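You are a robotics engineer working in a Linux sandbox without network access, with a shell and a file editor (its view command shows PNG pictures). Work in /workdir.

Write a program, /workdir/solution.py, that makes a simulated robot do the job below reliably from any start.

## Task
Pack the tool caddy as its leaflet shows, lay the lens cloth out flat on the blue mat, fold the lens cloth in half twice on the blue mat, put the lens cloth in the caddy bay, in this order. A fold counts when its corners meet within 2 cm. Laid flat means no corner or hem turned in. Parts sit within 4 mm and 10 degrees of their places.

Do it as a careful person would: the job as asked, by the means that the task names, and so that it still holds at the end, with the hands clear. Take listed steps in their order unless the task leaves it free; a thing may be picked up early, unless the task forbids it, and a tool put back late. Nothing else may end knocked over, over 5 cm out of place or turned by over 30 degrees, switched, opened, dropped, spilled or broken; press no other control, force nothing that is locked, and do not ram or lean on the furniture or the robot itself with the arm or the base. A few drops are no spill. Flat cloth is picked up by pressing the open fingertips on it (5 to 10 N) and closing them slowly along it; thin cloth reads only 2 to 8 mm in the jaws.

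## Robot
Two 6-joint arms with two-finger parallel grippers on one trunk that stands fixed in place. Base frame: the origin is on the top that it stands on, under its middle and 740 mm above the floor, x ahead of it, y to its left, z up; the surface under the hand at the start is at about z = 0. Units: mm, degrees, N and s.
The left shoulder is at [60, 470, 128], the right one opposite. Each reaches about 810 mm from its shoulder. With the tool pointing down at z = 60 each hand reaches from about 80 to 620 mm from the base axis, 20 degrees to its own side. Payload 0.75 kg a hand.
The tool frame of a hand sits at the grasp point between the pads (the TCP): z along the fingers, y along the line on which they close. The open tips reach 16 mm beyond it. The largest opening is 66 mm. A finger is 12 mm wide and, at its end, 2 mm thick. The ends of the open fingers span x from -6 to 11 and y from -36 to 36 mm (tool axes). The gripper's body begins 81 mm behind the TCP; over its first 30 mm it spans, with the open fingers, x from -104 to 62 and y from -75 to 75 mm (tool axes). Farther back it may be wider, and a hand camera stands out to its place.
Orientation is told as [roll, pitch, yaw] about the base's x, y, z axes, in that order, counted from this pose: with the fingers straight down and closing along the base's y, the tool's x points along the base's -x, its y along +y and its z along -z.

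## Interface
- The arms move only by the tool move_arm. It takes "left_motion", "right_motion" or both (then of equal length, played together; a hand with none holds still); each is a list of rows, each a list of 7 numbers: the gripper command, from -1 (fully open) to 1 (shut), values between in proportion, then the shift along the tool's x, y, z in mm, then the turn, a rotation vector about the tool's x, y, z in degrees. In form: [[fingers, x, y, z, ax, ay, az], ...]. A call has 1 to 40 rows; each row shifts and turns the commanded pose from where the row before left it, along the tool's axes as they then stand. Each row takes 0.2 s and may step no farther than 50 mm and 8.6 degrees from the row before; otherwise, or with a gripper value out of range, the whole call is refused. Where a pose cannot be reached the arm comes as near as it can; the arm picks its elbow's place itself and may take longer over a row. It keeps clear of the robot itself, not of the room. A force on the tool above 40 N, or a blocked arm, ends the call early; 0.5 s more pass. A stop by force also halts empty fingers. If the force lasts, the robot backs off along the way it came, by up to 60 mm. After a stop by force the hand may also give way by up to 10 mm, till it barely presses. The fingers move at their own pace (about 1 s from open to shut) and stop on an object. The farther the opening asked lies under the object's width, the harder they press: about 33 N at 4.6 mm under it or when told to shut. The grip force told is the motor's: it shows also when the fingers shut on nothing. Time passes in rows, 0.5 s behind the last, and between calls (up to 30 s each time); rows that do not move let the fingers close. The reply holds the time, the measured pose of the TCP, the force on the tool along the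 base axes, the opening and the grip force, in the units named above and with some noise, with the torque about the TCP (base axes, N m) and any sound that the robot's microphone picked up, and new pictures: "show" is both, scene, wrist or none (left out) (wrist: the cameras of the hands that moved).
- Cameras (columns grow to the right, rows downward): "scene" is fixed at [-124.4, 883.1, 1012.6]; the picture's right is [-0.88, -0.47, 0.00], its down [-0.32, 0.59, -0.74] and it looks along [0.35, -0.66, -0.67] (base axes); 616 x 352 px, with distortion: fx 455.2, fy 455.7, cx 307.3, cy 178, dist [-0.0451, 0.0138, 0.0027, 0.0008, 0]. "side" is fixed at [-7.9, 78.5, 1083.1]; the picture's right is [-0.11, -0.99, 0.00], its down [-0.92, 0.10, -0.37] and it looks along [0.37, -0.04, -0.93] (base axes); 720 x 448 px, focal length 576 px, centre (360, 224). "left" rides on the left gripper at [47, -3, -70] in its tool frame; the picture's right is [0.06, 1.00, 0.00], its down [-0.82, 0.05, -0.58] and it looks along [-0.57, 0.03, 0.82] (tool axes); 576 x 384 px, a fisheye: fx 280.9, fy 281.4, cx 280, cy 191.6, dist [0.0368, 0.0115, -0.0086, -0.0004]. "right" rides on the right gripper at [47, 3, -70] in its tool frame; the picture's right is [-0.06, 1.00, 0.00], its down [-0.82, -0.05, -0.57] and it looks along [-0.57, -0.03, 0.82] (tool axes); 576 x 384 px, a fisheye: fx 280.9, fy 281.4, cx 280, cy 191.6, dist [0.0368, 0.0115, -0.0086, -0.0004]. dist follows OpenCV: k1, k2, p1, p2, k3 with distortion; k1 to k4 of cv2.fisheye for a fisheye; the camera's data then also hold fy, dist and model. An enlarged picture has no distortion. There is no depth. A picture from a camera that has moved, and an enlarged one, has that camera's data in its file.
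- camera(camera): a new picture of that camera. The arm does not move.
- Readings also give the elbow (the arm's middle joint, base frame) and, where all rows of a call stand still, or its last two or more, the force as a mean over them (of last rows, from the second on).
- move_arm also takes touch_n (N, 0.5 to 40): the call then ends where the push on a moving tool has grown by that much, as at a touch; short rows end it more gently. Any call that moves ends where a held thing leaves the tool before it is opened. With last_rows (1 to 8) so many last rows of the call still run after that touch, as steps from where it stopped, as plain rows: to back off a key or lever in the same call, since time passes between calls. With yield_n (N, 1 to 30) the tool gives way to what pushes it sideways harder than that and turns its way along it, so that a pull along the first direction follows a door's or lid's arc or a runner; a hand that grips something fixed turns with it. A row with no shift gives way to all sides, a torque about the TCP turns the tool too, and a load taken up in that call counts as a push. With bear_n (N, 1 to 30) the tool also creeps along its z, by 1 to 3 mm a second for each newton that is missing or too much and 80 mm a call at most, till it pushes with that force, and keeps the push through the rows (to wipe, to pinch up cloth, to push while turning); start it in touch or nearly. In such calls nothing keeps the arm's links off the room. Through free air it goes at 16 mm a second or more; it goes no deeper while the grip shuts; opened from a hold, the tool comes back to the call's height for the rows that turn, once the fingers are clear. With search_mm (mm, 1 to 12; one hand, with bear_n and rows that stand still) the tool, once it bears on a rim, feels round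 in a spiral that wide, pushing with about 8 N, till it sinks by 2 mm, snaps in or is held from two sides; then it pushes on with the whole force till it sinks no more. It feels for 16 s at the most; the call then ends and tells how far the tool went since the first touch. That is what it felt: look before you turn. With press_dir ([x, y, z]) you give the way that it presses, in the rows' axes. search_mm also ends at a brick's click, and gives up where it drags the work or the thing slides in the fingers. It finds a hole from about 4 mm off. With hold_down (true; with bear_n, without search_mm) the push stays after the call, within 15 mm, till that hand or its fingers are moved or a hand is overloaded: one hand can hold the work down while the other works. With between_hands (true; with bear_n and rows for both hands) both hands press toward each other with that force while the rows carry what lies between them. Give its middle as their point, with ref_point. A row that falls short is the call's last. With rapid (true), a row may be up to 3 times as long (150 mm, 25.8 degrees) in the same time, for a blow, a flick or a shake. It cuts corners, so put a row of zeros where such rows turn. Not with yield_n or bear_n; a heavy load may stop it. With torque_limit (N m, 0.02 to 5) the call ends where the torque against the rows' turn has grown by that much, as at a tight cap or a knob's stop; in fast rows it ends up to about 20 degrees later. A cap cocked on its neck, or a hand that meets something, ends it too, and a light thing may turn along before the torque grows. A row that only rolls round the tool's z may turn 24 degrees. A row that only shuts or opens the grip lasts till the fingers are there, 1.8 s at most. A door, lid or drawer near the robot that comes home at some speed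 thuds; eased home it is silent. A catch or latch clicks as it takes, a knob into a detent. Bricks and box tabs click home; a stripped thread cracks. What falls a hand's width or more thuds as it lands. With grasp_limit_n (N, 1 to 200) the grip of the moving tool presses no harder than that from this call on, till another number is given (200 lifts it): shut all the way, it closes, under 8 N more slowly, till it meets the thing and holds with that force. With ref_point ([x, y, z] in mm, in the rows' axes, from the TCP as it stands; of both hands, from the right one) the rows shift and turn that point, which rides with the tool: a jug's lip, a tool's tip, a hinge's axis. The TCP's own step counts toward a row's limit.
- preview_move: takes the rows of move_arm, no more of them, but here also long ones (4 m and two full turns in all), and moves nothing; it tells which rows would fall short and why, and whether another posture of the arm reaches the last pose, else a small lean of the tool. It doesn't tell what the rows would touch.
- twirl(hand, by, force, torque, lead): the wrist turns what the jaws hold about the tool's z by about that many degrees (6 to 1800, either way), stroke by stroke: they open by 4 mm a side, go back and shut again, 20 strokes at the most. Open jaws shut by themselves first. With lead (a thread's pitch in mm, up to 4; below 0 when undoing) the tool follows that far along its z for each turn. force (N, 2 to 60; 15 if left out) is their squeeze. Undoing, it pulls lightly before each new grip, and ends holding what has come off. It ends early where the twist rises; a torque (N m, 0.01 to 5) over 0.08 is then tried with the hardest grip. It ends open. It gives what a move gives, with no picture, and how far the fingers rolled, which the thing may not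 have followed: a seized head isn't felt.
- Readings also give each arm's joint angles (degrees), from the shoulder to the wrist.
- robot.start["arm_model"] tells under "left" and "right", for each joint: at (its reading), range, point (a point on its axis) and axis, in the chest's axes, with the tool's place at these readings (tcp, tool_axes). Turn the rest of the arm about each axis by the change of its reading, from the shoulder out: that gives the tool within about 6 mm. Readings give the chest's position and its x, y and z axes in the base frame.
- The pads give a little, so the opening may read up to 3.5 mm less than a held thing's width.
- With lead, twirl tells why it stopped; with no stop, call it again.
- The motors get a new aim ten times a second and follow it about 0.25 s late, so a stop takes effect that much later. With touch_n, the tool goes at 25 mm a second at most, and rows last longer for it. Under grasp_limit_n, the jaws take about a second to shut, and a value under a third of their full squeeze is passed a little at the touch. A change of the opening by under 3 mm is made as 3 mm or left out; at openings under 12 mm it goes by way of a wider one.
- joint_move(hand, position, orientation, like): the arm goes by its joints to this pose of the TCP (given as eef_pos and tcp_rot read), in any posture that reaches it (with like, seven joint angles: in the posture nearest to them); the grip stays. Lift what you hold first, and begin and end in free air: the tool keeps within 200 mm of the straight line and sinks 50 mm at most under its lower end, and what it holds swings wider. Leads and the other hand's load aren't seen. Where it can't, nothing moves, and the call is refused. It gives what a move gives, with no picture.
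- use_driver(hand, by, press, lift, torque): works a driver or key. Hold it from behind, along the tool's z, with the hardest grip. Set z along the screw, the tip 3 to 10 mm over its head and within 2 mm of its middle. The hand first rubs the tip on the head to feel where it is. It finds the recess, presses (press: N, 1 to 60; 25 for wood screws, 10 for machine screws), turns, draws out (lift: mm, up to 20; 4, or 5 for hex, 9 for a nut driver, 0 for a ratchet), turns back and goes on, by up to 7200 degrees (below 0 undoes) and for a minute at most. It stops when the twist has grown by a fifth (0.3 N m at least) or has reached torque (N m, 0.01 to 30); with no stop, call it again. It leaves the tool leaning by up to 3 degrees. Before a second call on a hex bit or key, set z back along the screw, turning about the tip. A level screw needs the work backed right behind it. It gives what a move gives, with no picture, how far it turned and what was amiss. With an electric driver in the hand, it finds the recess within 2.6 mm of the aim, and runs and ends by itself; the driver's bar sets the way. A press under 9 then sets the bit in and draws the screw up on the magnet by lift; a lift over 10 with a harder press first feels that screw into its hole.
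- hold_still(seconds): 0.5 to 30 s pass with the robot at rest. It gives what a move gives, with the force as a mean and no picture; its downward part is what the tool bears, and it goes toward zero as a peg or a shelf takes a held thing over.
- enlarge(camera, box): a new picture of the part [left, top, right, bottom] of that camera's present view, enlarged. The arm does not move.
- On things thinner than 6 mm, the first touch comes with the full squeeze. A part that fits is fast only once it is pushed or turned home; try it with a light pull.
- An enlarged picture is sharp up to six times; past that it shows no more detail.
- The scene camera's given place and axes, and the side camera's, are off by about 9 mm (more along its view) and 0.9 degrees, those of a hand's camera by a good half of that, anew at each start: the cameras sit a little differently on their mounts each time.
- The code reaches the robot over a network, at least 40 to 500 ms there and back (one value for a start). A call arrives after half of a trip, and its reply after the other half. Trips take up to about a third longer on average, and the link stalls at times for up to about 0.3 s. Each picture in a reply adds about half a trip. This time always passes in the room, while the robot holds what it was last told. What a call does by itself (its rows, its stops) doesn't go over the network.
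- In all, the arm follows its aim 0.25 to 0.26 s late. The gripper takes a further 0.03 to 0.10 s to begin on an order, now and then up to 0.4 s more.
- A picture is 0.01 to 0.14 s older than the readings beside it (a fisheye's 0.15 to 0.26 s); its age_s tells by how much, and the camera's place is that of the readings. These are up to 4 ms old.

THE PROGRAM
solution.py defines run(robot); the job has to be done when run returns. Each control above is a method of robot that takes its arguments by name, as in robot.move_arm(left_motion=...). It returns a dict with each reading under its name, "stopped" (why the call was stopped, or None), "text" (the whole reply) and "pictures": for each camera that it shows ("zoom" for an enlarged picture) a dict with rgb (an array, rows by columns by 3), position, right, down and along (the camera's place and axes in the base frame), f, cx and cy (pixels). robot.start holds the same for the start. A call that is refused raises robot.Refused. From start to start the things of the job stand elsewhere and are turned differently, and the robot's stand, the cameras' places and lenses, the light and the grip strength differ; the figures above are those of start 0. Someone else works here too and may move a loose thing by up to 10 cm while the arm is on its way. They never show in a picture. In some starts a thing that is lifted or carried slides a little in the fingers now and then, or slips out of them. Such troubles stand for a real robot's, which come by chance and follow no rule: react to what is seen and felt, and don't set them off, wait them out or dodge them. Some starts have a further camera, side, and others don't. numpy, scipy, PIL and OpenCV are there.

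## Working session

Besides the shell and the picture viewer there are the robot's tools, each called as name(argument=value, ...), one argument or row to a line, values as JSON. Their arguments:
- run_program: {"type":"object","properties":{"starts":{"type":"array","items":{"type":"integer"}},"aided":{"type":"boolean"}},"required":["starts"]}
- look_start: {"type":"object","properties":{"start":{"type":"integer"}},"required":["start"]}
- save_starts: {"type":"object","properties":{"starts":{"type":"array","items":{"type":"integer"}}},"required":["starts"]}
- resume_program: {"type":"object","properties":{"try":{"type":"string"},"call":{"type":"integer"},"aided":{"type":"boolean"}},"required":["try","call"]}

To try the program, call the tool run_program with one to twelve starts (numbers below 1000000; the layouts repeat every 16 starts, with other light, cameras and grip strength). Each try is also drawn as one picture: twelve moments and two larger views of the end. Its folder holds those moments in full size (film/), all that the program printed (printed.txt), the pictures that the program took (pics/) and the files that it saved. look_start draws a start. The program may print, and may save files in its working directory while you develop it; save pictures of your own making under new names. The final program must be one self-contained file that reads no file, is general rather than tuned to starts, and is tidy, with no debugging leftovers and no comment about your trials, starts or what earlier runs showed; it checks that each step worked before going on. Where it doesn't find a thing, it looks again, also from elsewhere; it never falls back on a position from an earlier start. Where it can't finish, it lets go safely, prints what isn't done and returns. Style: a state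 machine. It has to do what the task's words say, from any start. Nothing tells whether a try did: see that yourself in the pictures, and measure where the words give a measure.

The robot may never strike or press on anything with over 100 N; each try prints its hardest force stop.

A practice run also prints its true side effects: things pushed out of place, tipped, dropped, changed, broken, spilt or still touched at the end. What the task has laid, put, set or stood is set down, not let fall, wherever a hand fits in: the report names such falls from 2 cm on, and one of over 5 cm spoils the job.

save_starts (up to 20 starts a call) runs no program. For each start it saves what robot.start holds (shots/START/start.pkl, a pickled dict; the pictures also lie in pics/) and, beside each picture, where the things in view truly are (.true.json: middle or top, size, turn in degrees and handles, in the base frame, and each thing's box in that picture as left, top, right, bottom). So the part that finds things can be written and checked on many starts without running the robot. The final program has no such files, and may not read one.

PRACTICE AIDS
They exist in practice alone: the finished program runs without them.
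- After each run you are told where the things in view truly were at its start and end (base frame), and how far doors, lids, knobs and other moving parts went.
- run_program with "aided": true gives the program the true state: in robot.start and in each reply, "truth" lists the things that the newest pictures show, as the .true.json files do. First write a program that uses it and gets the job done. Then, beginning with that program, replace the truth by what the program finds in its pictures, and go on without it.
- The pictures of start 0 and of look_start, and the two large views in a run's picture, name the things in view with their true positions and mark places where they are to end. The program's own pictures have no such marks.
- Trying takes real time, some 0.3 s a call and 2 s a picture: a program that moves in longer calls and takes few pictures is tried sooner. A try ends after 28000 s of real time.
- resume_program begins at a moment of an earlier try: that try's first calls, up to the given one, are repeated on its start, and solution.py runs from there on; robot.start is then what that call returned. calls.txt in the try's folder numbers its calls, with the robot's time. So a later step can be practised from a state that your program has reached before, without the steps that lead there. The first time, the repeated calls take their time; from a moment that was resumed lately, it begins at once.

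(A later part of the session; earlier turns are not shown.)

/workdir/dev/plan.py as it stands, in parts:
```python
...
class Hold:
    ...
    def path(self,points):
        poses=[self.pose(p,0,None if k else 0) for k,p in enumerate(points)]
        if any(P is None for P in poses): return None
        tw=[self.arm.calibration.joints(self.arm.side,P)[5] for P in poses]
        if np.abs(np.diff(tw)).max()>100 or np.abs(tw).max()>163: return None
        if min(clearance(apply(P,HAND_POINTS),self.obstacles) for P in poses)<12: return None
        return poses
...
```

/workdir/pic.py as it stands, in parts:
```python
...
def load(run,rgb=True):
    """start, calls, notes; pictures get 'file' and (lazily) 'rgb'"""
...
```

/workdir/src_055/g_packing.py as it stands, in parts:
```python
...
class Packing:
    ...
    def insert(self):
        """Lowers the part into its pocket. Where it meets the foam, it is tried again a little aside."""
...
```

```bash
cd /workdir; for d in runs/055* runs/054*; do echo $d $(grep -A1 -B1 "  miss " $d/say.txt | grep -E "miss|overview" | sed -e 's/.*true//' -e 's/open.*//' -e 's/lower.*//' -e 's/\[[0-9]*\]//' | head -2); done; cat dev/full.py dev/x10.py dev/x11.py dev/why.py | cut -c1-220
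```

```text
runs/055_start129 230,71,7 470,56,5 469,62,10 238,57,18 miss 0,-3,0 at 248,38,-3
runs/055_start130 223,68,3 462,67,3 469,59,3 232,64,11 miss 0,-5,0 at 448,41,-3
runs/055_start131 238,120,5 476,105,3 475,109,12 235,115,14 miss 0,-1,0 at 460,82,-3
runs/055_start132 456,127,3 220,110,3 223,112,15 462,114,14 miss 0,6,0 at 443,94,-3
runs/055_start133 445,184,4 432,176,9 196,167,11 207,164,1 miss -5,0,0 at 221,140,-3
runs/055_start134 233,68,4 467,52,3 475,58,18 243,64,14 miss 2,-1,0 at 457,37,-3
runs/055_start135 225,120,4 464,115,3 475,118,14 237,118,18 miss 7,0,0 at 448,94,-3
runs/055_start136 470,117,6 232,102,3 229,113,9 467,114,14 miss 0,5,0 at 450,86,-3
runs/055_start137 221,122,3 461,112,3 469,118,12 234,117,19 miss 4,6,0 at 445,91,-3
runs/055_start138 468,69,7 229,70,3 222,70,3 456,72,5 miss -4,-8,0 at 245,47,-3
runs/055_start139 232,116,3 472,111,3 476,118,6 243,111,18 miss 3,-3,0 at 455,87,-3
runs/055_start140 233,121,3 470,91,3 466,113,11 228,113,15 miss 1,14,0 at 451,75,-3
runs/054_start117 223,172,4 462,166,3 463,167,14 223,174,11 miss 0,5,0 at 244,147,-3
runs/054_start118 231,70,8 471,60,5 472,60,7 236,64,16 miss 7,-13,0 at 455,38,-3
runs/054_start119 231,118,7 469,109,3 467,112,14 229,111,17 miss 0,5,0 at 450,85,-3
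runs/054_start120 236,113,10 474,101,3 474,104,12 233,113,14 miss 0,-2,0 at 251,89,-3
runs/054_start121 232,126,3 468,111,3 474,107,14 234,119,14 miss 2,0,0 at 453,89,-3
runs/054_start122 226,69,4 466,58,3 466,64,13 228,65,17 miss 5,8,0 at 446,35,-3
runs/054_start123 231,102,3 473,105,3 475,103,13 237,106,15 miss 5,-3,0 at 454,81,-3
runs/054_start124 236,120,7 474,100,3 475,111,11 234,119,11 miss 0,8,0 at 457,80,-3
runs/054_start125 235,122,3 473,106,3 474,120,14 234,120,16 miss 0,6,0 at 458,91,-3
runs/054_start126
runs/054_start127 232,123,3 468,109,3 472,113,14 236,130,13 miss 0,13,0 at 250,92,-3
runs/054_start128 238,170,10 475,156,3 484,158,12 251,172,16 miss 0,7,0 at 258,144,-3
def spy(cls,name,show):
    f=getattr(cls,name)
    def g(self,*a,**k):
        r=f(self,*a,**k)
        try: show(self,r,*a)
        except Exception: say('spy',name,traceback.format_exc()[-200:])
        return r
    g.__name__=name; setattr(cls,name,g)
def ints(v): return ','.join('%d'%round(x) for x in np.ravel(v))
def true_cloth(w):
    for name,kw,r in LOG['robot'].calls[::-1][:3]:
        c=truth(r,'lens cloth')
        if c:
            maty=round((w.mat[1,3]-40)/50)*50+40; C=apply(w.mat@inverse(upright(370,maty)),np.array(c[0]['own_corners'],float))
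            return C,c[0]['lies_open'],c[0]['top_z']
def cloth_line(w):
    t=true_cloth(w); return '' if t is None else ' '.join(ints(p) for p in t[0])+' open %.2f top %d'%t[1:]
def held_line(p,r,picture):
    g=p.grasp; say('    held in_hand',(inverse(PADS)@g.in_hand)[:3,3].round(1),g.in_hand[:3,2].round(3),'open',p.arm.opening,'off',p.offset.round(1))
    LOG['robot'].note('held',p.part.pocket,picture.tool,picture.camera,g.in_hand.copy())
spy(Packing,'see_held',held_line)
spy(Packing,'see_caddy',lambda p,r,*a:say('    caddy',r and (r.matches,round(r.share,2),r.change.round(1)),'bias',((p.bias@p.arm.pose)-p.arm.pose)[:3,3].round(1)))
spy(Packing,'observe',lambda p,r,*a:say('    seen',r,' '.join('%.2f'%q.score for q in p.loose)))
spy(Body,'settle',lambda b,r,arm,pose:say('    settle',r,(arm.pose-pose)[:3,3].round(1),step_between(arm.pose,pose)[3:].round(1)))
spy(Cloth,'overview',lambda c,o,*a:(say('  overview area %.3f in view %.2f'%(o.area/CLOTH**2,o.in_view),'| true',cloth_line(c.place)),LOG['robot'].note('outline',o.points.astype(np.float32),true_cloth(c.place))))
spy(Pinch,'fitted',lambda q,r,*a:say('    fitted',r if r is None else (r.anchor-q.anchor)[:2].round(1),'G%.0f aside %.0f'%(q.depth,q.aside)))
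spy(Hands,'plan',lambda h,r,*a:say('  plan',r,r is not None and [(x.arm.side[0],x.side,int(x.lean)) for x in h.holds.values()]))
spy(Hands,'press',lambda h,r,st,*a:say('    press',*['%s F%s off %s tilt %s'%(a.side[0],ints(a.force),(a.pose-h.holds[a].pose(s))[:3,3].round(1),step_between(h.holds[a].pose(s),a.pose)[3:5].round(1)) for a,(s,) in st.ite
spy(Hands,'pinch',lambda h,r,ps:say('    pinch',*['%s at %s G%d o%.1f'%(a.side[0],ints(p.anchor),p.depth,a.opening) for a,p in ps.items()]))
def lead_line(h,r,tracks,*a):
    if 'pictures' in h.place.reply and h.place.reply['pictures'] or len(next(iter(tracks.values())))==1 and next(iter(tracks.values()))[0].point[2]>200:
        say('    lead',*['%s %s o%.1f F%s'%(a.side[0],ints(a.tip),a.opening,ints(a.force)) for a in tracks],'|',cloth_line(h.place) if h.place.reply['pictures'] else '')
spy(Hands,'lead',lead_line)
def drive(w,p,c,state):
    while state:
        name=state.__name__; owner=state.__self__; t0=time.process_time()
        if owner is c or name=='choose': w.robot.note('state',name); snap(w)
        if owner is c: say('>>',name)
        try: state=state()
        except Failed as e:
            say('FAILED',e); print('FAILED',e)
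            if owner is c and name=='turn_over' and c.outline.area>0.88*CLOTH**2: state=c.fold_once; continue
            if owner is c: break
            w.grip([w.right],WIDEST); w.park(w.right); state=c.find; continue
        g=p.grasp; extra=''
        if owner is p:
            if name in('choose','approach') and g and p.part and p.part.pose is not None:
                T=g.tool(p.part.pose); extra=f'at {p.part.pose[:3,3].round(1)} yaw {yaw_of(T@frame(rotation=POINTING_DOWN)):.0f} lean {180-tilt_of(T):.0f} open {g.opening:.0f}'
            if name in('align','insert','sink'): extra=f'off {p.offset.round(1)} F {p.arm.force}'
            if name=='press_home': extra=f'proud {p.proud:.1f}'
            say(name,p.part and p.part.pocket,extra,'t=%d cpu=%.1f'%(w.reply['time_s'],time.process_time()-t0))
        else:
            if name=='inspect': extra='area %.3f '%(c.outline.area/CLOTH**2)+'lacking %.1f at %s'%(c.lacking,ints(c.flaw))
            if name in('check_first_fold','check_second_fold'): extra='shape %s %.1f %s'%(ints(c.shape[0][:2,3]),yaw_of(c.shape[0]),(2*c.shape[1]).round(1))
            say('<<',name,extra,'t=%d cpu=%.1f'%(w.reply['time_s'],time.process_time()-t0))
            if name in globals().get('STOP',()): break
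    print({k if isinstance(k,str) else k[0]+'*':v for k,v in (p.tries+c.tries).items() if v>1},int(w.reply['time_s']))
def setup(robot):
    w=begin(robot); p=Packing(w,None); c=Cloth(w,p); p.then=c.find
    if 'FROM' in globals():
        for part in p.parts: part.packed,part.pose=True,w.caddy@part.seats()[0]
        c.hands=Hands(w,w.furniture+[s.placed(w.caddy) for s in ROUND_BAY]+[block((-200,200),(MAT_HALF+15,500),(0,12),500).placed(w.mat)],p.bodies())
    return w,p,c
def trial(robot):
    w,p,c=setup(robot); state=p.survey
    if 'FROM' in globals():
        state=getattr(c,FROM)
        if FROM=='lift': c.overview(c.on_mat(-20,-15),3)
        if FROM=='fold_twice':
            state=c.check_first_fold; w.look(w.left); C=true_cloth(w)[0]; c.lower=upright(*(C[0]+C[1])[:2]/2,heading(C[1]-C[0])+90)
    drive(w,p,c,state)
def why(h,r,*choices):
    if r is not None: return
    for tracks in choices:
        for arm,track in tracks.items():
            for side in (1,-1):
                out=[]
                for st in track:
                    ok=[(lean,Hold(arm,side,lean).pose(st)) for lean in span(40,4)]; ok=[(l,P) for l,P in ok if arm.at_ease(P) and abs(arm.twist(P))<163]
                    good=[l for l,P in ok if h._room(arm,[st],[P])>7]
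                    out.append('%d..%d'%(min(good),max(good)) if good else 'room' if ok else 'reach')
                say('  why',arm.side,side,' '.join(out))
            say('  why pts',' '.join(ints(st.point) for st in track))
if "WHY" in globals(): spy(Hands,"plan",why)
def inspect2(c,f=Cloth.inspect):
    r=f(c)
    if 'FORCE_TURN' in globals() and r.__name__=='fold_once' and not c.tries['turn over']: say('  would fold now'); return c.turn_over
    return r
inspect2.__name__='inspect'; Cloth.inspect=inspect2
def corner_near(w,p):
    t=true_cloth(w)
    return '' if t is None else ' '.join(ints(q) for q in t[0] if np.linalg.norm(q-p)<45)
spy(Hands,'smooth',lambda h,r,s:say('    stroke layers',s.layers,'end',ints(s.end),'|',corner_near(h.place,s.end)))
spy(Cloth,'lifts_clear',lambda c,r,*a:say('    lifts clear',r))
def nudge2(h,start,shift,f=Hands.nudge):
    f(h,start,shift); say('    nudge',ints(start),ints(shift),'tip',*[ints(a.tip) for a in h.holds],'|',cloth_line(h.place))
Hands.nudge=nudge2
spy(Cloth,'worst_miss',lambda c,r,*a:say('    miss',ints(r[1]),'at',ints(r[0]),'lower',ints(c.lower[:2,3]),'%.1f'%yaw_of(c.lower)))
def variant(n): pass
def lead_spy(h,r,tracks,*a):
    if len(next(iter(tracks.values())))>9 and all(t[-1].opening==0 for t in tracks.values()): say('    swept',*['%s o%.1f'%(a.side[0],a.opening) for a in tracks])
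spy(Hands,'lead',lead_spy)
WHY=1
```

```bash
cd /workdir; grep -v why runs/055_start137/say.txt | sed -n 136,209p | grep -E "held|sink" | cut -c1-150; cat > tmp/q.py <<'E'
import sys; sys.path.insert(0,'.')
import pic, numpy as np
calls=pic.load('055_start137')[1]
for i in range(137,212):
    n,kw,r=calls[i]
    t=[x for x in (r.get('truth') or []) if 'multimeter'==x['name']]
    if t: print(i+1,np.round(r['right_eef_pos']),np.round(r['right_tcp_rot']),r['right_grip_width'],{k:v for k,v in t[0].items() if k not in('name','box','size')})
E
python3 tmp/q.py | cut -c1-200
```

```text
[141]     held in_hand [ 2.3  0.  21.2] [-0.01  0.   -1.  ] open 49.1 off [ 0.5 18.8 59.3]
[142]     held in_hand [ 2.3  0.  21.2] [-0.01  0.   -1.  ] open 49.1 off [ 1.3  0.5 15.3]
[149]     held in_hand [ 2.3  0.  21.2] [-0.01  0.   -1.  ] open 49.1 off [ 0.6 -0.2 10.5]
[156]     held in_hand [ 0.2  0.1 20.7] [ 0.11 -0.   -0.99] open 49.1 off [0.7 5.9 6. ]
[156] sink multimeter off [0.7 5.9 6. ] F [-2.21 -3.76 19.43] t=442 cpu=0.1
[158]     held in_hand [ 0.2  0.1 20.7] [ 0.11 -0.   -0.99] open 49.1 off [ 0.1 -2.  15.3]
[163]     held in_hand [ 0.2  0.1 20.7] [ 0.11 -0.   -0.99] open 49.1 off [-0.1  0.5 15.9]
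[171]     held in_hand [ 0.2  0.1 20.7] [ 0.11 -0.   -0.99] open 49.1 off [0.7 1.7 5.5]
[171] sink multimeter off [0.7 1.7 5.5] F [-2.41 -2.95 20.61] t=468 cpu=0.1
[173]     held in_hand [ 0.2  0.1 20.7] [ 0.11 -0.   -0.99] open 49.1 off [ 0.9  0.8 11.7]
[180]     held in_hand [ 0.2  0.1 20.7] [ 0.11 -0.   -0.99] open 49.1 off [ 0.4 -0.2  5.2]
[180] sink multimeter off [ 0.4 -0.2  5.2] F [-0.28 -0.71 20.14] t=484 cpu=0.1
[182]     held in_hand [ 0.2  0.1 20.7] [ 0.11 -0.   -0.99] open 49.1 off [ 0.4 -1.7 12.8]
[187]     held in_hand [ 0.2  0.1 20.7] [ 0.11 -0.   -0.99] open 49.1 off [ 0.7 -0.1  5.2]
[187] sink multimeter off [ 0.7 -0.1  5.2] F [-2.68 -2.28 20.57] t=498 cpu=0.1
[189]     held in_hand [ 0.2  0.1 20.7] [ 0.11 -0.   -0.99] open 49.1 off [ 0.3 -0.4 11.3]
[197]     held in_hand [ 0.2  0.1 20.7] [ 0.11 -0.   -0.99] open 49.1 off [0.8 0.8 5.3]
[197] sink multimeter off [0.8 0.8 5.3] F [-2.56 -2.79 19.21] t=516 cpu=0.1
[199]     held in_hand [ 0.2  0.1 20.7] [ 0.11 -0.   -0.99] open 49.1 off [ 0.4  0.6 14.2]
[210]     held in_hand [ 1.8 -0.  22. ] [-0.01  0.   -1.  ] open 49.1 off [ 0.5 23.6 63.8]
```

```bash
cd /workdir; cat > tmp/q.py <<'E'
import sys; sys.path.insert(0,'.')
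import pic, numpy as np
calls=pic.load('055_start137')[1]
for i in range(137,212):
    n,kw,r=calls[i]
    t=[x for x in (r.get('truth') or []) if 'meter' in x['name']]
    if t: print(i+1,np.round(r['right_eef_pos']),np.round(r['right_tcp_rot']),r['right_grip_width'],{k:v for k,v in t[0].items() if k not in('name','box','size')})
E
python3 tmp/q.py | cut -c1-220; python3 m.py 3 1500 055_start137:156:r 055_start137:180:r 055_start137:197:r; grep -n -E "multimeter|POCKET" src/d_fixtures.py src/e_parts.py | cut -c1-220
```

```text
138 [ 220. -350.   75.] [-2. -2. 97.] 65.9 {'centre': [221.0, -340.0, 15.0], 'yaw': -83.0, 'tilt': 0, 'foot_top_z': [0.0, 29.0]}
139 [ 219. -328.   31.] [-2. -3. 97.] 65.9 {'centre': [221.0, -340.0, 15.0], 'yaw': -83.0, 'tilt': 0, 'foot_top_z': [0.0, 29.0]}
140 [ 219. -327.   31.] [-2. -3. 97.] 49.1 {'centre': [222.0, -340.0, 15.0], 'yaw': -83.0, 'tilt': 0, 'foot_top_z': [0.0, 29.0]}
141 [290. -54. 103.] [-1. -3. 90.] 49.1 {'centre': [295.0, -68.0, 86.0], 'yaw': -90.0, 'tilt': 0, 'foot_top_z': [71.0, 100.0]}
142 [291. -72.  60.] [-1. -4. 90.] 49.1 {'centre': [296.0, -86.0, 42.0], 'yaw': -90.0, 'tilt': 0, 'foot_top_z': [27.0, 57.0]}
143 [290. -73.  58.] [-1. -4. 90.] 49.1 {'centre': [295.0, -87.0, 41.0], 'yaw': -90.0, 'tilt': 0, 'foot_top_z': [26.0, 55.0]}
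144 [289. -73.  62.] [-1. -4. 90.] 49.1 {'centre': [294.0, -87.0, 44.0], 'yaw': -90.0, 'tilt': 0, 'foot_top_z': [29.0, 59.0]}
145 [288. -72.  60.] [-1. -4. 90.] 49.1 {'centre': [293.0, -86.0, 42.0], 'yaw': -90.0, 'tilt': 0, 'foot_top_z': [27.0, 57.0]}
146 [289. -72.  60.] [-1. -4. 90.] 49.1 {'centre': [294.0, -86.0, 42.0], 'yaw': -90.0, 'tilt': 0, 'foot_top_z': [27.0, 57.0]}
147 [290. -70.  55.] [-1. -4. 90.] 49.1 {'centre': [295.0, -84.0, 37.0], 'yaw': -90.0, 'tilt': 2, 'foot_top_z': [22.0, 53.0]}
148 [290. -72.  55.] [-1. -4. 90.] 49.1 {'centre': [295.0, -86.0, 38.0], 'yaw': -90.0, 'tilt': 1, 'foot_top_z': [22.0, 53.0]}
149 [290. -72.  55.] [-1. -4. 90.] 49.1 {'centre': [295.0, -86.0, 37.0], 'yaw': -90.0, 'tilt': 2, 'foot_top_z': [22.0, 53.0]}
150 [291. -69.  56.] [-1. -4. 90.] 49.1 {'centre': [297.0, -83.0, 38.0], 'yaw': -90.0, 'tilt': 1, 'foot_top_z': [23.0, 53.0]}
151 [288. -68.  55.] [-1. -4. 90.] 49.1 {'centre': [294.0, -81.0, 38.0], 'yaw': -90.0, 'tilt': 1, 'foot_top_z': [23.0, 53.0]}
152 [290. -70.  54.] [-1. -4. 90.] 49.1 {'centre': [295.0, -84.0, 37.0], 'yaw': -90.0, 'tilt': 2, 'foot_top_z': [21.0, 53.0]}
153 [290. -71.  53.] [-1. -4. 90.] 49.1 {'centre': [295.0, -85.0, 36.0], 'yaw': -90.0, 'tilt': 4, 'foot_top_z': [19.0, 53.0]}
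154 [290. -70.  50.] [-1. -5. 90.] 49.1 {'centre': [295.0, -83.0, 33.0], 'yaw': -90.0, 'tilt': 9, 'foot_top_z': [12.0, 53.0]}
155 [290. -69.  50.] [-1. -5. 90.] 49.1 {'centre': [295.0, -83.0, 33.0], 'yaw': -90.0, 'tilt': 9, 'foot_top_z': [12.0, 53.0]}
156 [290. -69.  50.] [-1. -5. 90.] 49.1 {'centre': [295.0, -83.0, 33.0], 'yaw': -90.0, 'tilt': 9, 'foot_top_z': [12.0, 54.0]}
157 [290. -69.  60.] [-1. -5. 90.] 49.1 {'centre': [295.0, -83.0, 43.0], 'yaw': -90.0, 'tilt': 8, 'foot_top_z': [22.0, 63.0]}
158 [289. -73.  58.] [-0.  3. 90.] 49.1 {'centre': [294.0, -88.0, 42.0], 'yaw': -90.0, 'tilt': 1, 'foot_top_z': [27.0, 57.0]}
159 [288. -72.  58.] [-1.  3. 90.] 49.1 {'centre': [294.0, -87.0, 43.0], 'yaw': -90.0, 'tilt': 1, 'foot_top_z': [28.0, 58.0]}
160 [289. -71.  57.] [-0.  3. 90.] 49.1 {'centre': [294.0, -87.0, 42.0], 'yaw': -90.0, 'tilt': 1, 'foot_top_z': [27.0, 57.0]}
161 [289. -70.  57.] [-0.  3. 90.] 49.1 {'centre': [295.0, -86.0, 42.0], 'yaw': -90.0, 'tilt': 1, 'foot_top_z': [26.0, 57.0]}
162 [289. -70.  57.] [-1.  3. 90.] 49.1 {'centre': [294.0, -85.0, 42.0], 'yaw': -90.0, 'tilt': 1, 'foot_top_z': [27.0, 57.0]}
163 [289. -70.  58.] [-1.  3. 90.] 49.1 {'centre': [294.0, -86.0, 42.0], 'yaw': -90.0, 'tilt': 1, 'foot_top_z': [27.0, 57.0]}
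164 [289. -70.  58.] [-1.  3. 90.] 49.1 {'centre': [295.0, -86.0, 42.0], 'yaw': -90.0, 'tilt': 1, 'foot_top_z': [27.0, 57.0]}
165 [288. -72.  57.] [-0.  3. 90.] 49.1 {'centre': [294.0, -87.0, 42.0], 'yaw': -90.0, 'tilt': 1, 'foot_top_z': [27.0, 57.0]}
166 [289. -70.  58.] [-1.  3. 90.] 49.1 {'centre': [294.0, -85.0, 43.0], 'yaw': -90.0, 'tilt': 1, 'foot_top_z': [28.0, 58.0]}
167 [288. -70.  58.] [-1.  3. 90.] 49.1 {'centre': [294.0, -86.0, 42.0], 'yaw': -90.0, 'tilt': 1, 'foot_top_z': [27.0, 58.0]}
168 [289. -70.  51.] [-1.  3. 90.] 49.1 {'centre': [295.0, -86.0, 36.0], 'yaw': -90.0, 'tilt': 4, 'foot_top_z': [19.0, 53.0]}
169 [290. -69.  48.] [-1.  3. 90.] 49.1 {'centre': [295.0, -85.0, 33.0], 'yaw': -90.0, 'tilt': 9, 'foot_top_z': [12.0, 53.0]}
170 [290. -69.  48.] [-1.  3. 90.] 49.1 {'centre': [295.0, -84.0, 33.0], 'yaw': -90.0, 'tilt': 9, 'foot_top_z': [12.0, 53.0]}
171 [290. -69.  48.] [-1.  3. 90.] 49.1 {'centre': [295.0, -84.0, 33.0], 'yaw': -90.0, 'tilt': 9, 'foot_top_z': [12.0, 53.0]}
172 [290. -69.  58.] [-1.  3. 90.] 49.1 {'centre': [295.0, -84.0, 43.0], 'yaw': -90.0, 'tilt': 8, 'foot_top_z': [22.0, 63.0]}
173 [290. -70.  54.] [-0.  3. 90.] 49.1 {'centre': [295.0, -85.0, 38.0], 'yaw': -90.0, 'tilt': 8, 'foot_top_z': [18.0, 59.0]}
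174 [290. -71.  56.] [-1.  4. 90.] 49.1 {'centre': [295.0, -86.0, 41.0], 'yaw': -90.0, 'tilt': 8, 'foot_top_z': [21.0, 61.0]}
175 [289. -71.  57.] [-1.  3. 90.] 49.1 {'centre': [294.0, -87.0, 42.0], 'yaw': -90.0, 'tilt': 8, 'foot_top_z': [21.0, 62.0]}
176 [289. -71.  59.] [-1.  3. 90.] 49.1 {'centre': [295.0, -86.0, 44.0], 'yaw': -90.0, 'tilt': 8, 'foot_top_z': [23.0, 64.0]}
177 [288. -71.  48.] [-1.  3. 90.] 49.1 {'centre': [294.0, -87.0, 33.0], 'yaw': -90.0, 'tilt': 8, 'foot_top_z': [12.0, 53.0]}
178 [288. -71.  47.] [-1.  3. 90.] 49.1 {'centre': [294.0, -87.0, 32.0], 'yaw': -90.0, 'tilt': 8, 'foot_top_z': [12.0, 53.0]}
179 [289. -71.  47.] [-1.  3. 90.] 49.1 {'centre': [295.0, -86.0, 32.0], 'yaw': -90.0, 'tilt': 8, 'foot_top_z': [12.0, 53.0]}
180 [289. -71.  47.] [-1.  3. 90.] 49.1 {'centre': [295.0, -86.0, 32.0], 'yaw': -90.0, 'tilt': 8, 'foot_top_z': [12.0, 53.0]}
181 [290. -71.  61.] [-1.  2. 90.] 49.1 {'centre': [296.0, -86.0, 46.0], 'yaw': -90.0, 'tilt': 9, 'foot_top_z': [25.0, 67.0]}
182 [290. -72.  54.] [-1.  3. 90.] 49.1 {'centre': [295.0, -87.0, 39.0], 'yaw': -90.0, 'tilt': 8, 'foot_top_z': [19.0, 59.0]}
183 [290. -70.  56.] [-1.  3. 90.] 49.1 {'centre': [295.0, -86.0, 41.0], 'yaw': -90.0, 'tilt': 8, 'foot_top_z': [21.0, 61.0]}
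184 [290. -71.  48.] [-1.  3. 90.] 49.1 {'centre': [295.0, -86.0, 33.0], 'yaw': -90.0, 'tilt': 8, 'foot_top_z': [13.0, 54.0]}
185 [290. -71.  47.] [-1.  3. 90.] 49.1 {'centre': [295.0, -86.0, 32.0], 'yaw': -90.0, 'tilt': 8, 'foot_top_z': [12.0, 53.0]}
186 [290. -71.  47.] [-1.  3. 90.] 49.1 {'centre': [295.0, -86.0, 32.0], 'yaw': -90.0, 'tilt': 8, 'foot_top_z': [12.0, 53.0]}
187 [290. -70.  47.] [-1.  3. 90.] 49.1 {'centre': [295.0, -86.0, 32.0], 'yaw': -90.0, 'tilt': 8, 'foot_top_z': [12.0, 53.0]}
188 [290. -70.  59.] [-1.  3. 90.] 49.1 {'centre': [295.0, -85.0, 44.0], 'yaw': -90.0, 'tilt': 8, 'foot_top_z': [24.0, 64.0]}
189 [289. -71.  53.] [-1.  4. 90.] 49.1 {'centre': [295.0, -86.0, 38.0], 'yaw': -90.0, 'tilt': 8, 'foot_top_z': [18.0, 58.0]}
190 [290. -71.  54.] [-1.  3. 90.] 49.1 {'centre': [295.0, -86.0, 39.0], 'yaw': -90.0, 'tilt': 8, 'foot_top_z': [19.0, 60.0]}
191 [290. -71.  56.] [-1.  3. 90.] 49.1 {'centre': [295.0, -86.0, 41.0], 'yaw': -90.0, 'tilt': 8, 'foot_top_z': [21.0, 62.0]}
192 [290. -70.  57.] [-1.  3. 90.] 49.1 {'centre': [295.0, -85.0, 42.0], 'yaw': -90.0, 'tilt': 9, 'foot_top_z': [21.0, 63.0]}
193 [289. -71.  57.] [-1.  3. 90.] 49.1 {'centre': [295.0, -86.0, 42.0], 'yaw': -90.0, 'tilt': 8, 'foot_top_z': [22.0, 63.0]}
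194 [289. -70.  48.] [-1.  3. 90.] 49.1 {'centre': [295.0, -86.0, 33.0], 'yaw': -90.0, 'tilt': 8, 'foot_top_z': [12.0, 53.0]}
195 [290. -70.  47.] [-1.  3. 90.] 49.1 {'centre': [295.0, -85.0, 33.0], 'yaw': -90.0, 'tilt': 9, 'foot_top_z': [12.0, 53.0]}
196 [290. -70.  47.] [-1.  3. 90.] 49.1 {'centre': [295.0, -85.0, 32.0], 'yaw': -90.0, 'tilt': 9, 'foot_top_z': [12.0, 53.0]}
197 [290. -70.  47.] [-1.  3. 90.] 49.1 {'centre': [295.0, -85.0, 33.0], 'yaw': -90.0, 'tilt': 9, 'foot_top_z': [12.0, 53.0]}
198 [290. -69.  61.] [-1.  3. 90.] 49.1 {'centre': [295.0, -85.0, 45.0], 'yaw': -90.0, 'tilt': 8, 'foot_top_z': [25.0, 66.0]}
199 [289. -70.  56.] [-1.  3. 90.] 49.1 {'centre': [295.0, -85.0, 41.0], 'yaw': -90.0, 'tilt': 8, 'foot_top_z': [20.0, 62.0]}
200 [291. -70.  85.] [-1.  3. 90.] 49.1 {'centre': [297.0, -86.0, 70.0], 'yaw': -90.0, 'tilt': 8, 'foot_top_z': [49.0, 91.0]}
201 [ 407. -360.   71.] [ 0. 11. 31.] 49.1 {'centre': [401.0, -368.0, 59.0], 'yaw': -150.0, 'tilt': 1, 'foot_top_z': [44.0, 74.0]}
202 [ 405. -361.   38.] [ 0. 11. 31.] 49.1 {'centre': [399.0, -369.0, 27.0], 'yaw': -150.0, 'tilt': 1, 'foot_top_z': [12.0, 42.0]}
203 [ 405. -361.   26.] [ 0. 11. 30.] 49.1 {'centre': [399.0, -369.0, 15.0], 'yaw': -150.0, 'tilt': 0, 'foot_top_z': [0.0, 29.0]}
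204 [ 405. -360.   26.] [ 1. 11. 31.] 62.1 {'centre': [399.0, -369.0, 15.0], 'yaw': -150.0, 'tilt': 0, 'foot_top_z': [0.0, 29.0]}
205 [ 405. -360.   26.] [ 1. 11. 31.] 62.1 {'centre': [399.0, -369.0, 15.0], 'yaw': -150.0, 'tilt': 0, 'foot_top_z': [0.0, 29.0]}
206 [ 406. -363.  106.] [ 0. 11. 30.] 62.1 {'centre': [399.0, -369.0, 15.0], 'yaw': -150.0, 'tilt': 0, 'foot_top_z': [0.0, 29.0]}
207 [ 382. -376.   74.] [-0. -3. 30.] 66.0 {'centre': [399.0, -369.0, 15.0], 'yaw': -150.0, 'tilt': 0, 'foot_top_z': [0.0, 29.0]}
208 [ 404. -364.   32.] [-0. -3. 30.] 66.0 {'centre': [399.0, -369.0, 15.0], 'yaw': -150.0, 'tilt': 0, 'foot_top_z': [0.0, 29.0]}
209 [ 404. -364.   32.] [-0. -3. 30.] 49.1 {'centre': [400.0, -370.0, 15.0], 'yaw': -150.0, 'tilt': 0, 'foot_top_z': [0.0, 29.0]}
210 [289. -49. 108.] [-1. -4. 90.] 49.1 {'centre': [295.0, -63.0, 90.0], 'yaw': -90.0, 'tilt': 0, 'foot_top_z': [75.0, 105.0]}
211 [290. -50. 108.] [-1. -3. 90.] 66.0 {'centre': [294.0, -78.0, 34.0], 'yaw': -90.0, 'tilt': 11, 'foot_top_z': [12.0, 56.0]}
212 [ 304. -435.  209.] [ 1. -3.  1.] 66.0 {'centre': [294.0, -78.0, 34.0], 'yaw': -90.0, 'tilt': 11, 'foot_top_z': [12.0, 56.0]}
src/d_fixtures.py:6:FOAM_TOP, POCKET_FLOOR, RIM_TOP = 24.2, 12.6, 27.0
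src/d_fixtures.py:37:        wall = -(sight * self.normals).sum(1) / sight[:, 2] * (FOAM_TOP - POCKET_FLOOR)
src/d_fixtures.py:38:        foot = self.outline - (FOAM_TOP - POCKET_FLOOR) * UP
src/d_fixtures.py:39:        exit_points = foot + (eye - foot) * (FOAM_TOP - POCKET_FLOOR) / (eye[2] - POCKET_FLOOR)
src/d_fixtures.py:62:POCKETS = {
src/d_fixtures.py:67:    "multimeter": Pocket((-97.6, 52.05), (52, 86), "yellow"),
src/d_fixtures.py:79:    parts = [pocket.edges(eye, blur) for name, pocket in POCKETS.items() if name not in filled]
src/d_fixtures.py:99:    for pocket in POCKETS.values():
src/e_parts.py:86:    "multimeter": Shape([(rounded_block(84.3, 50, 26, 3.6), "yellow"),
```

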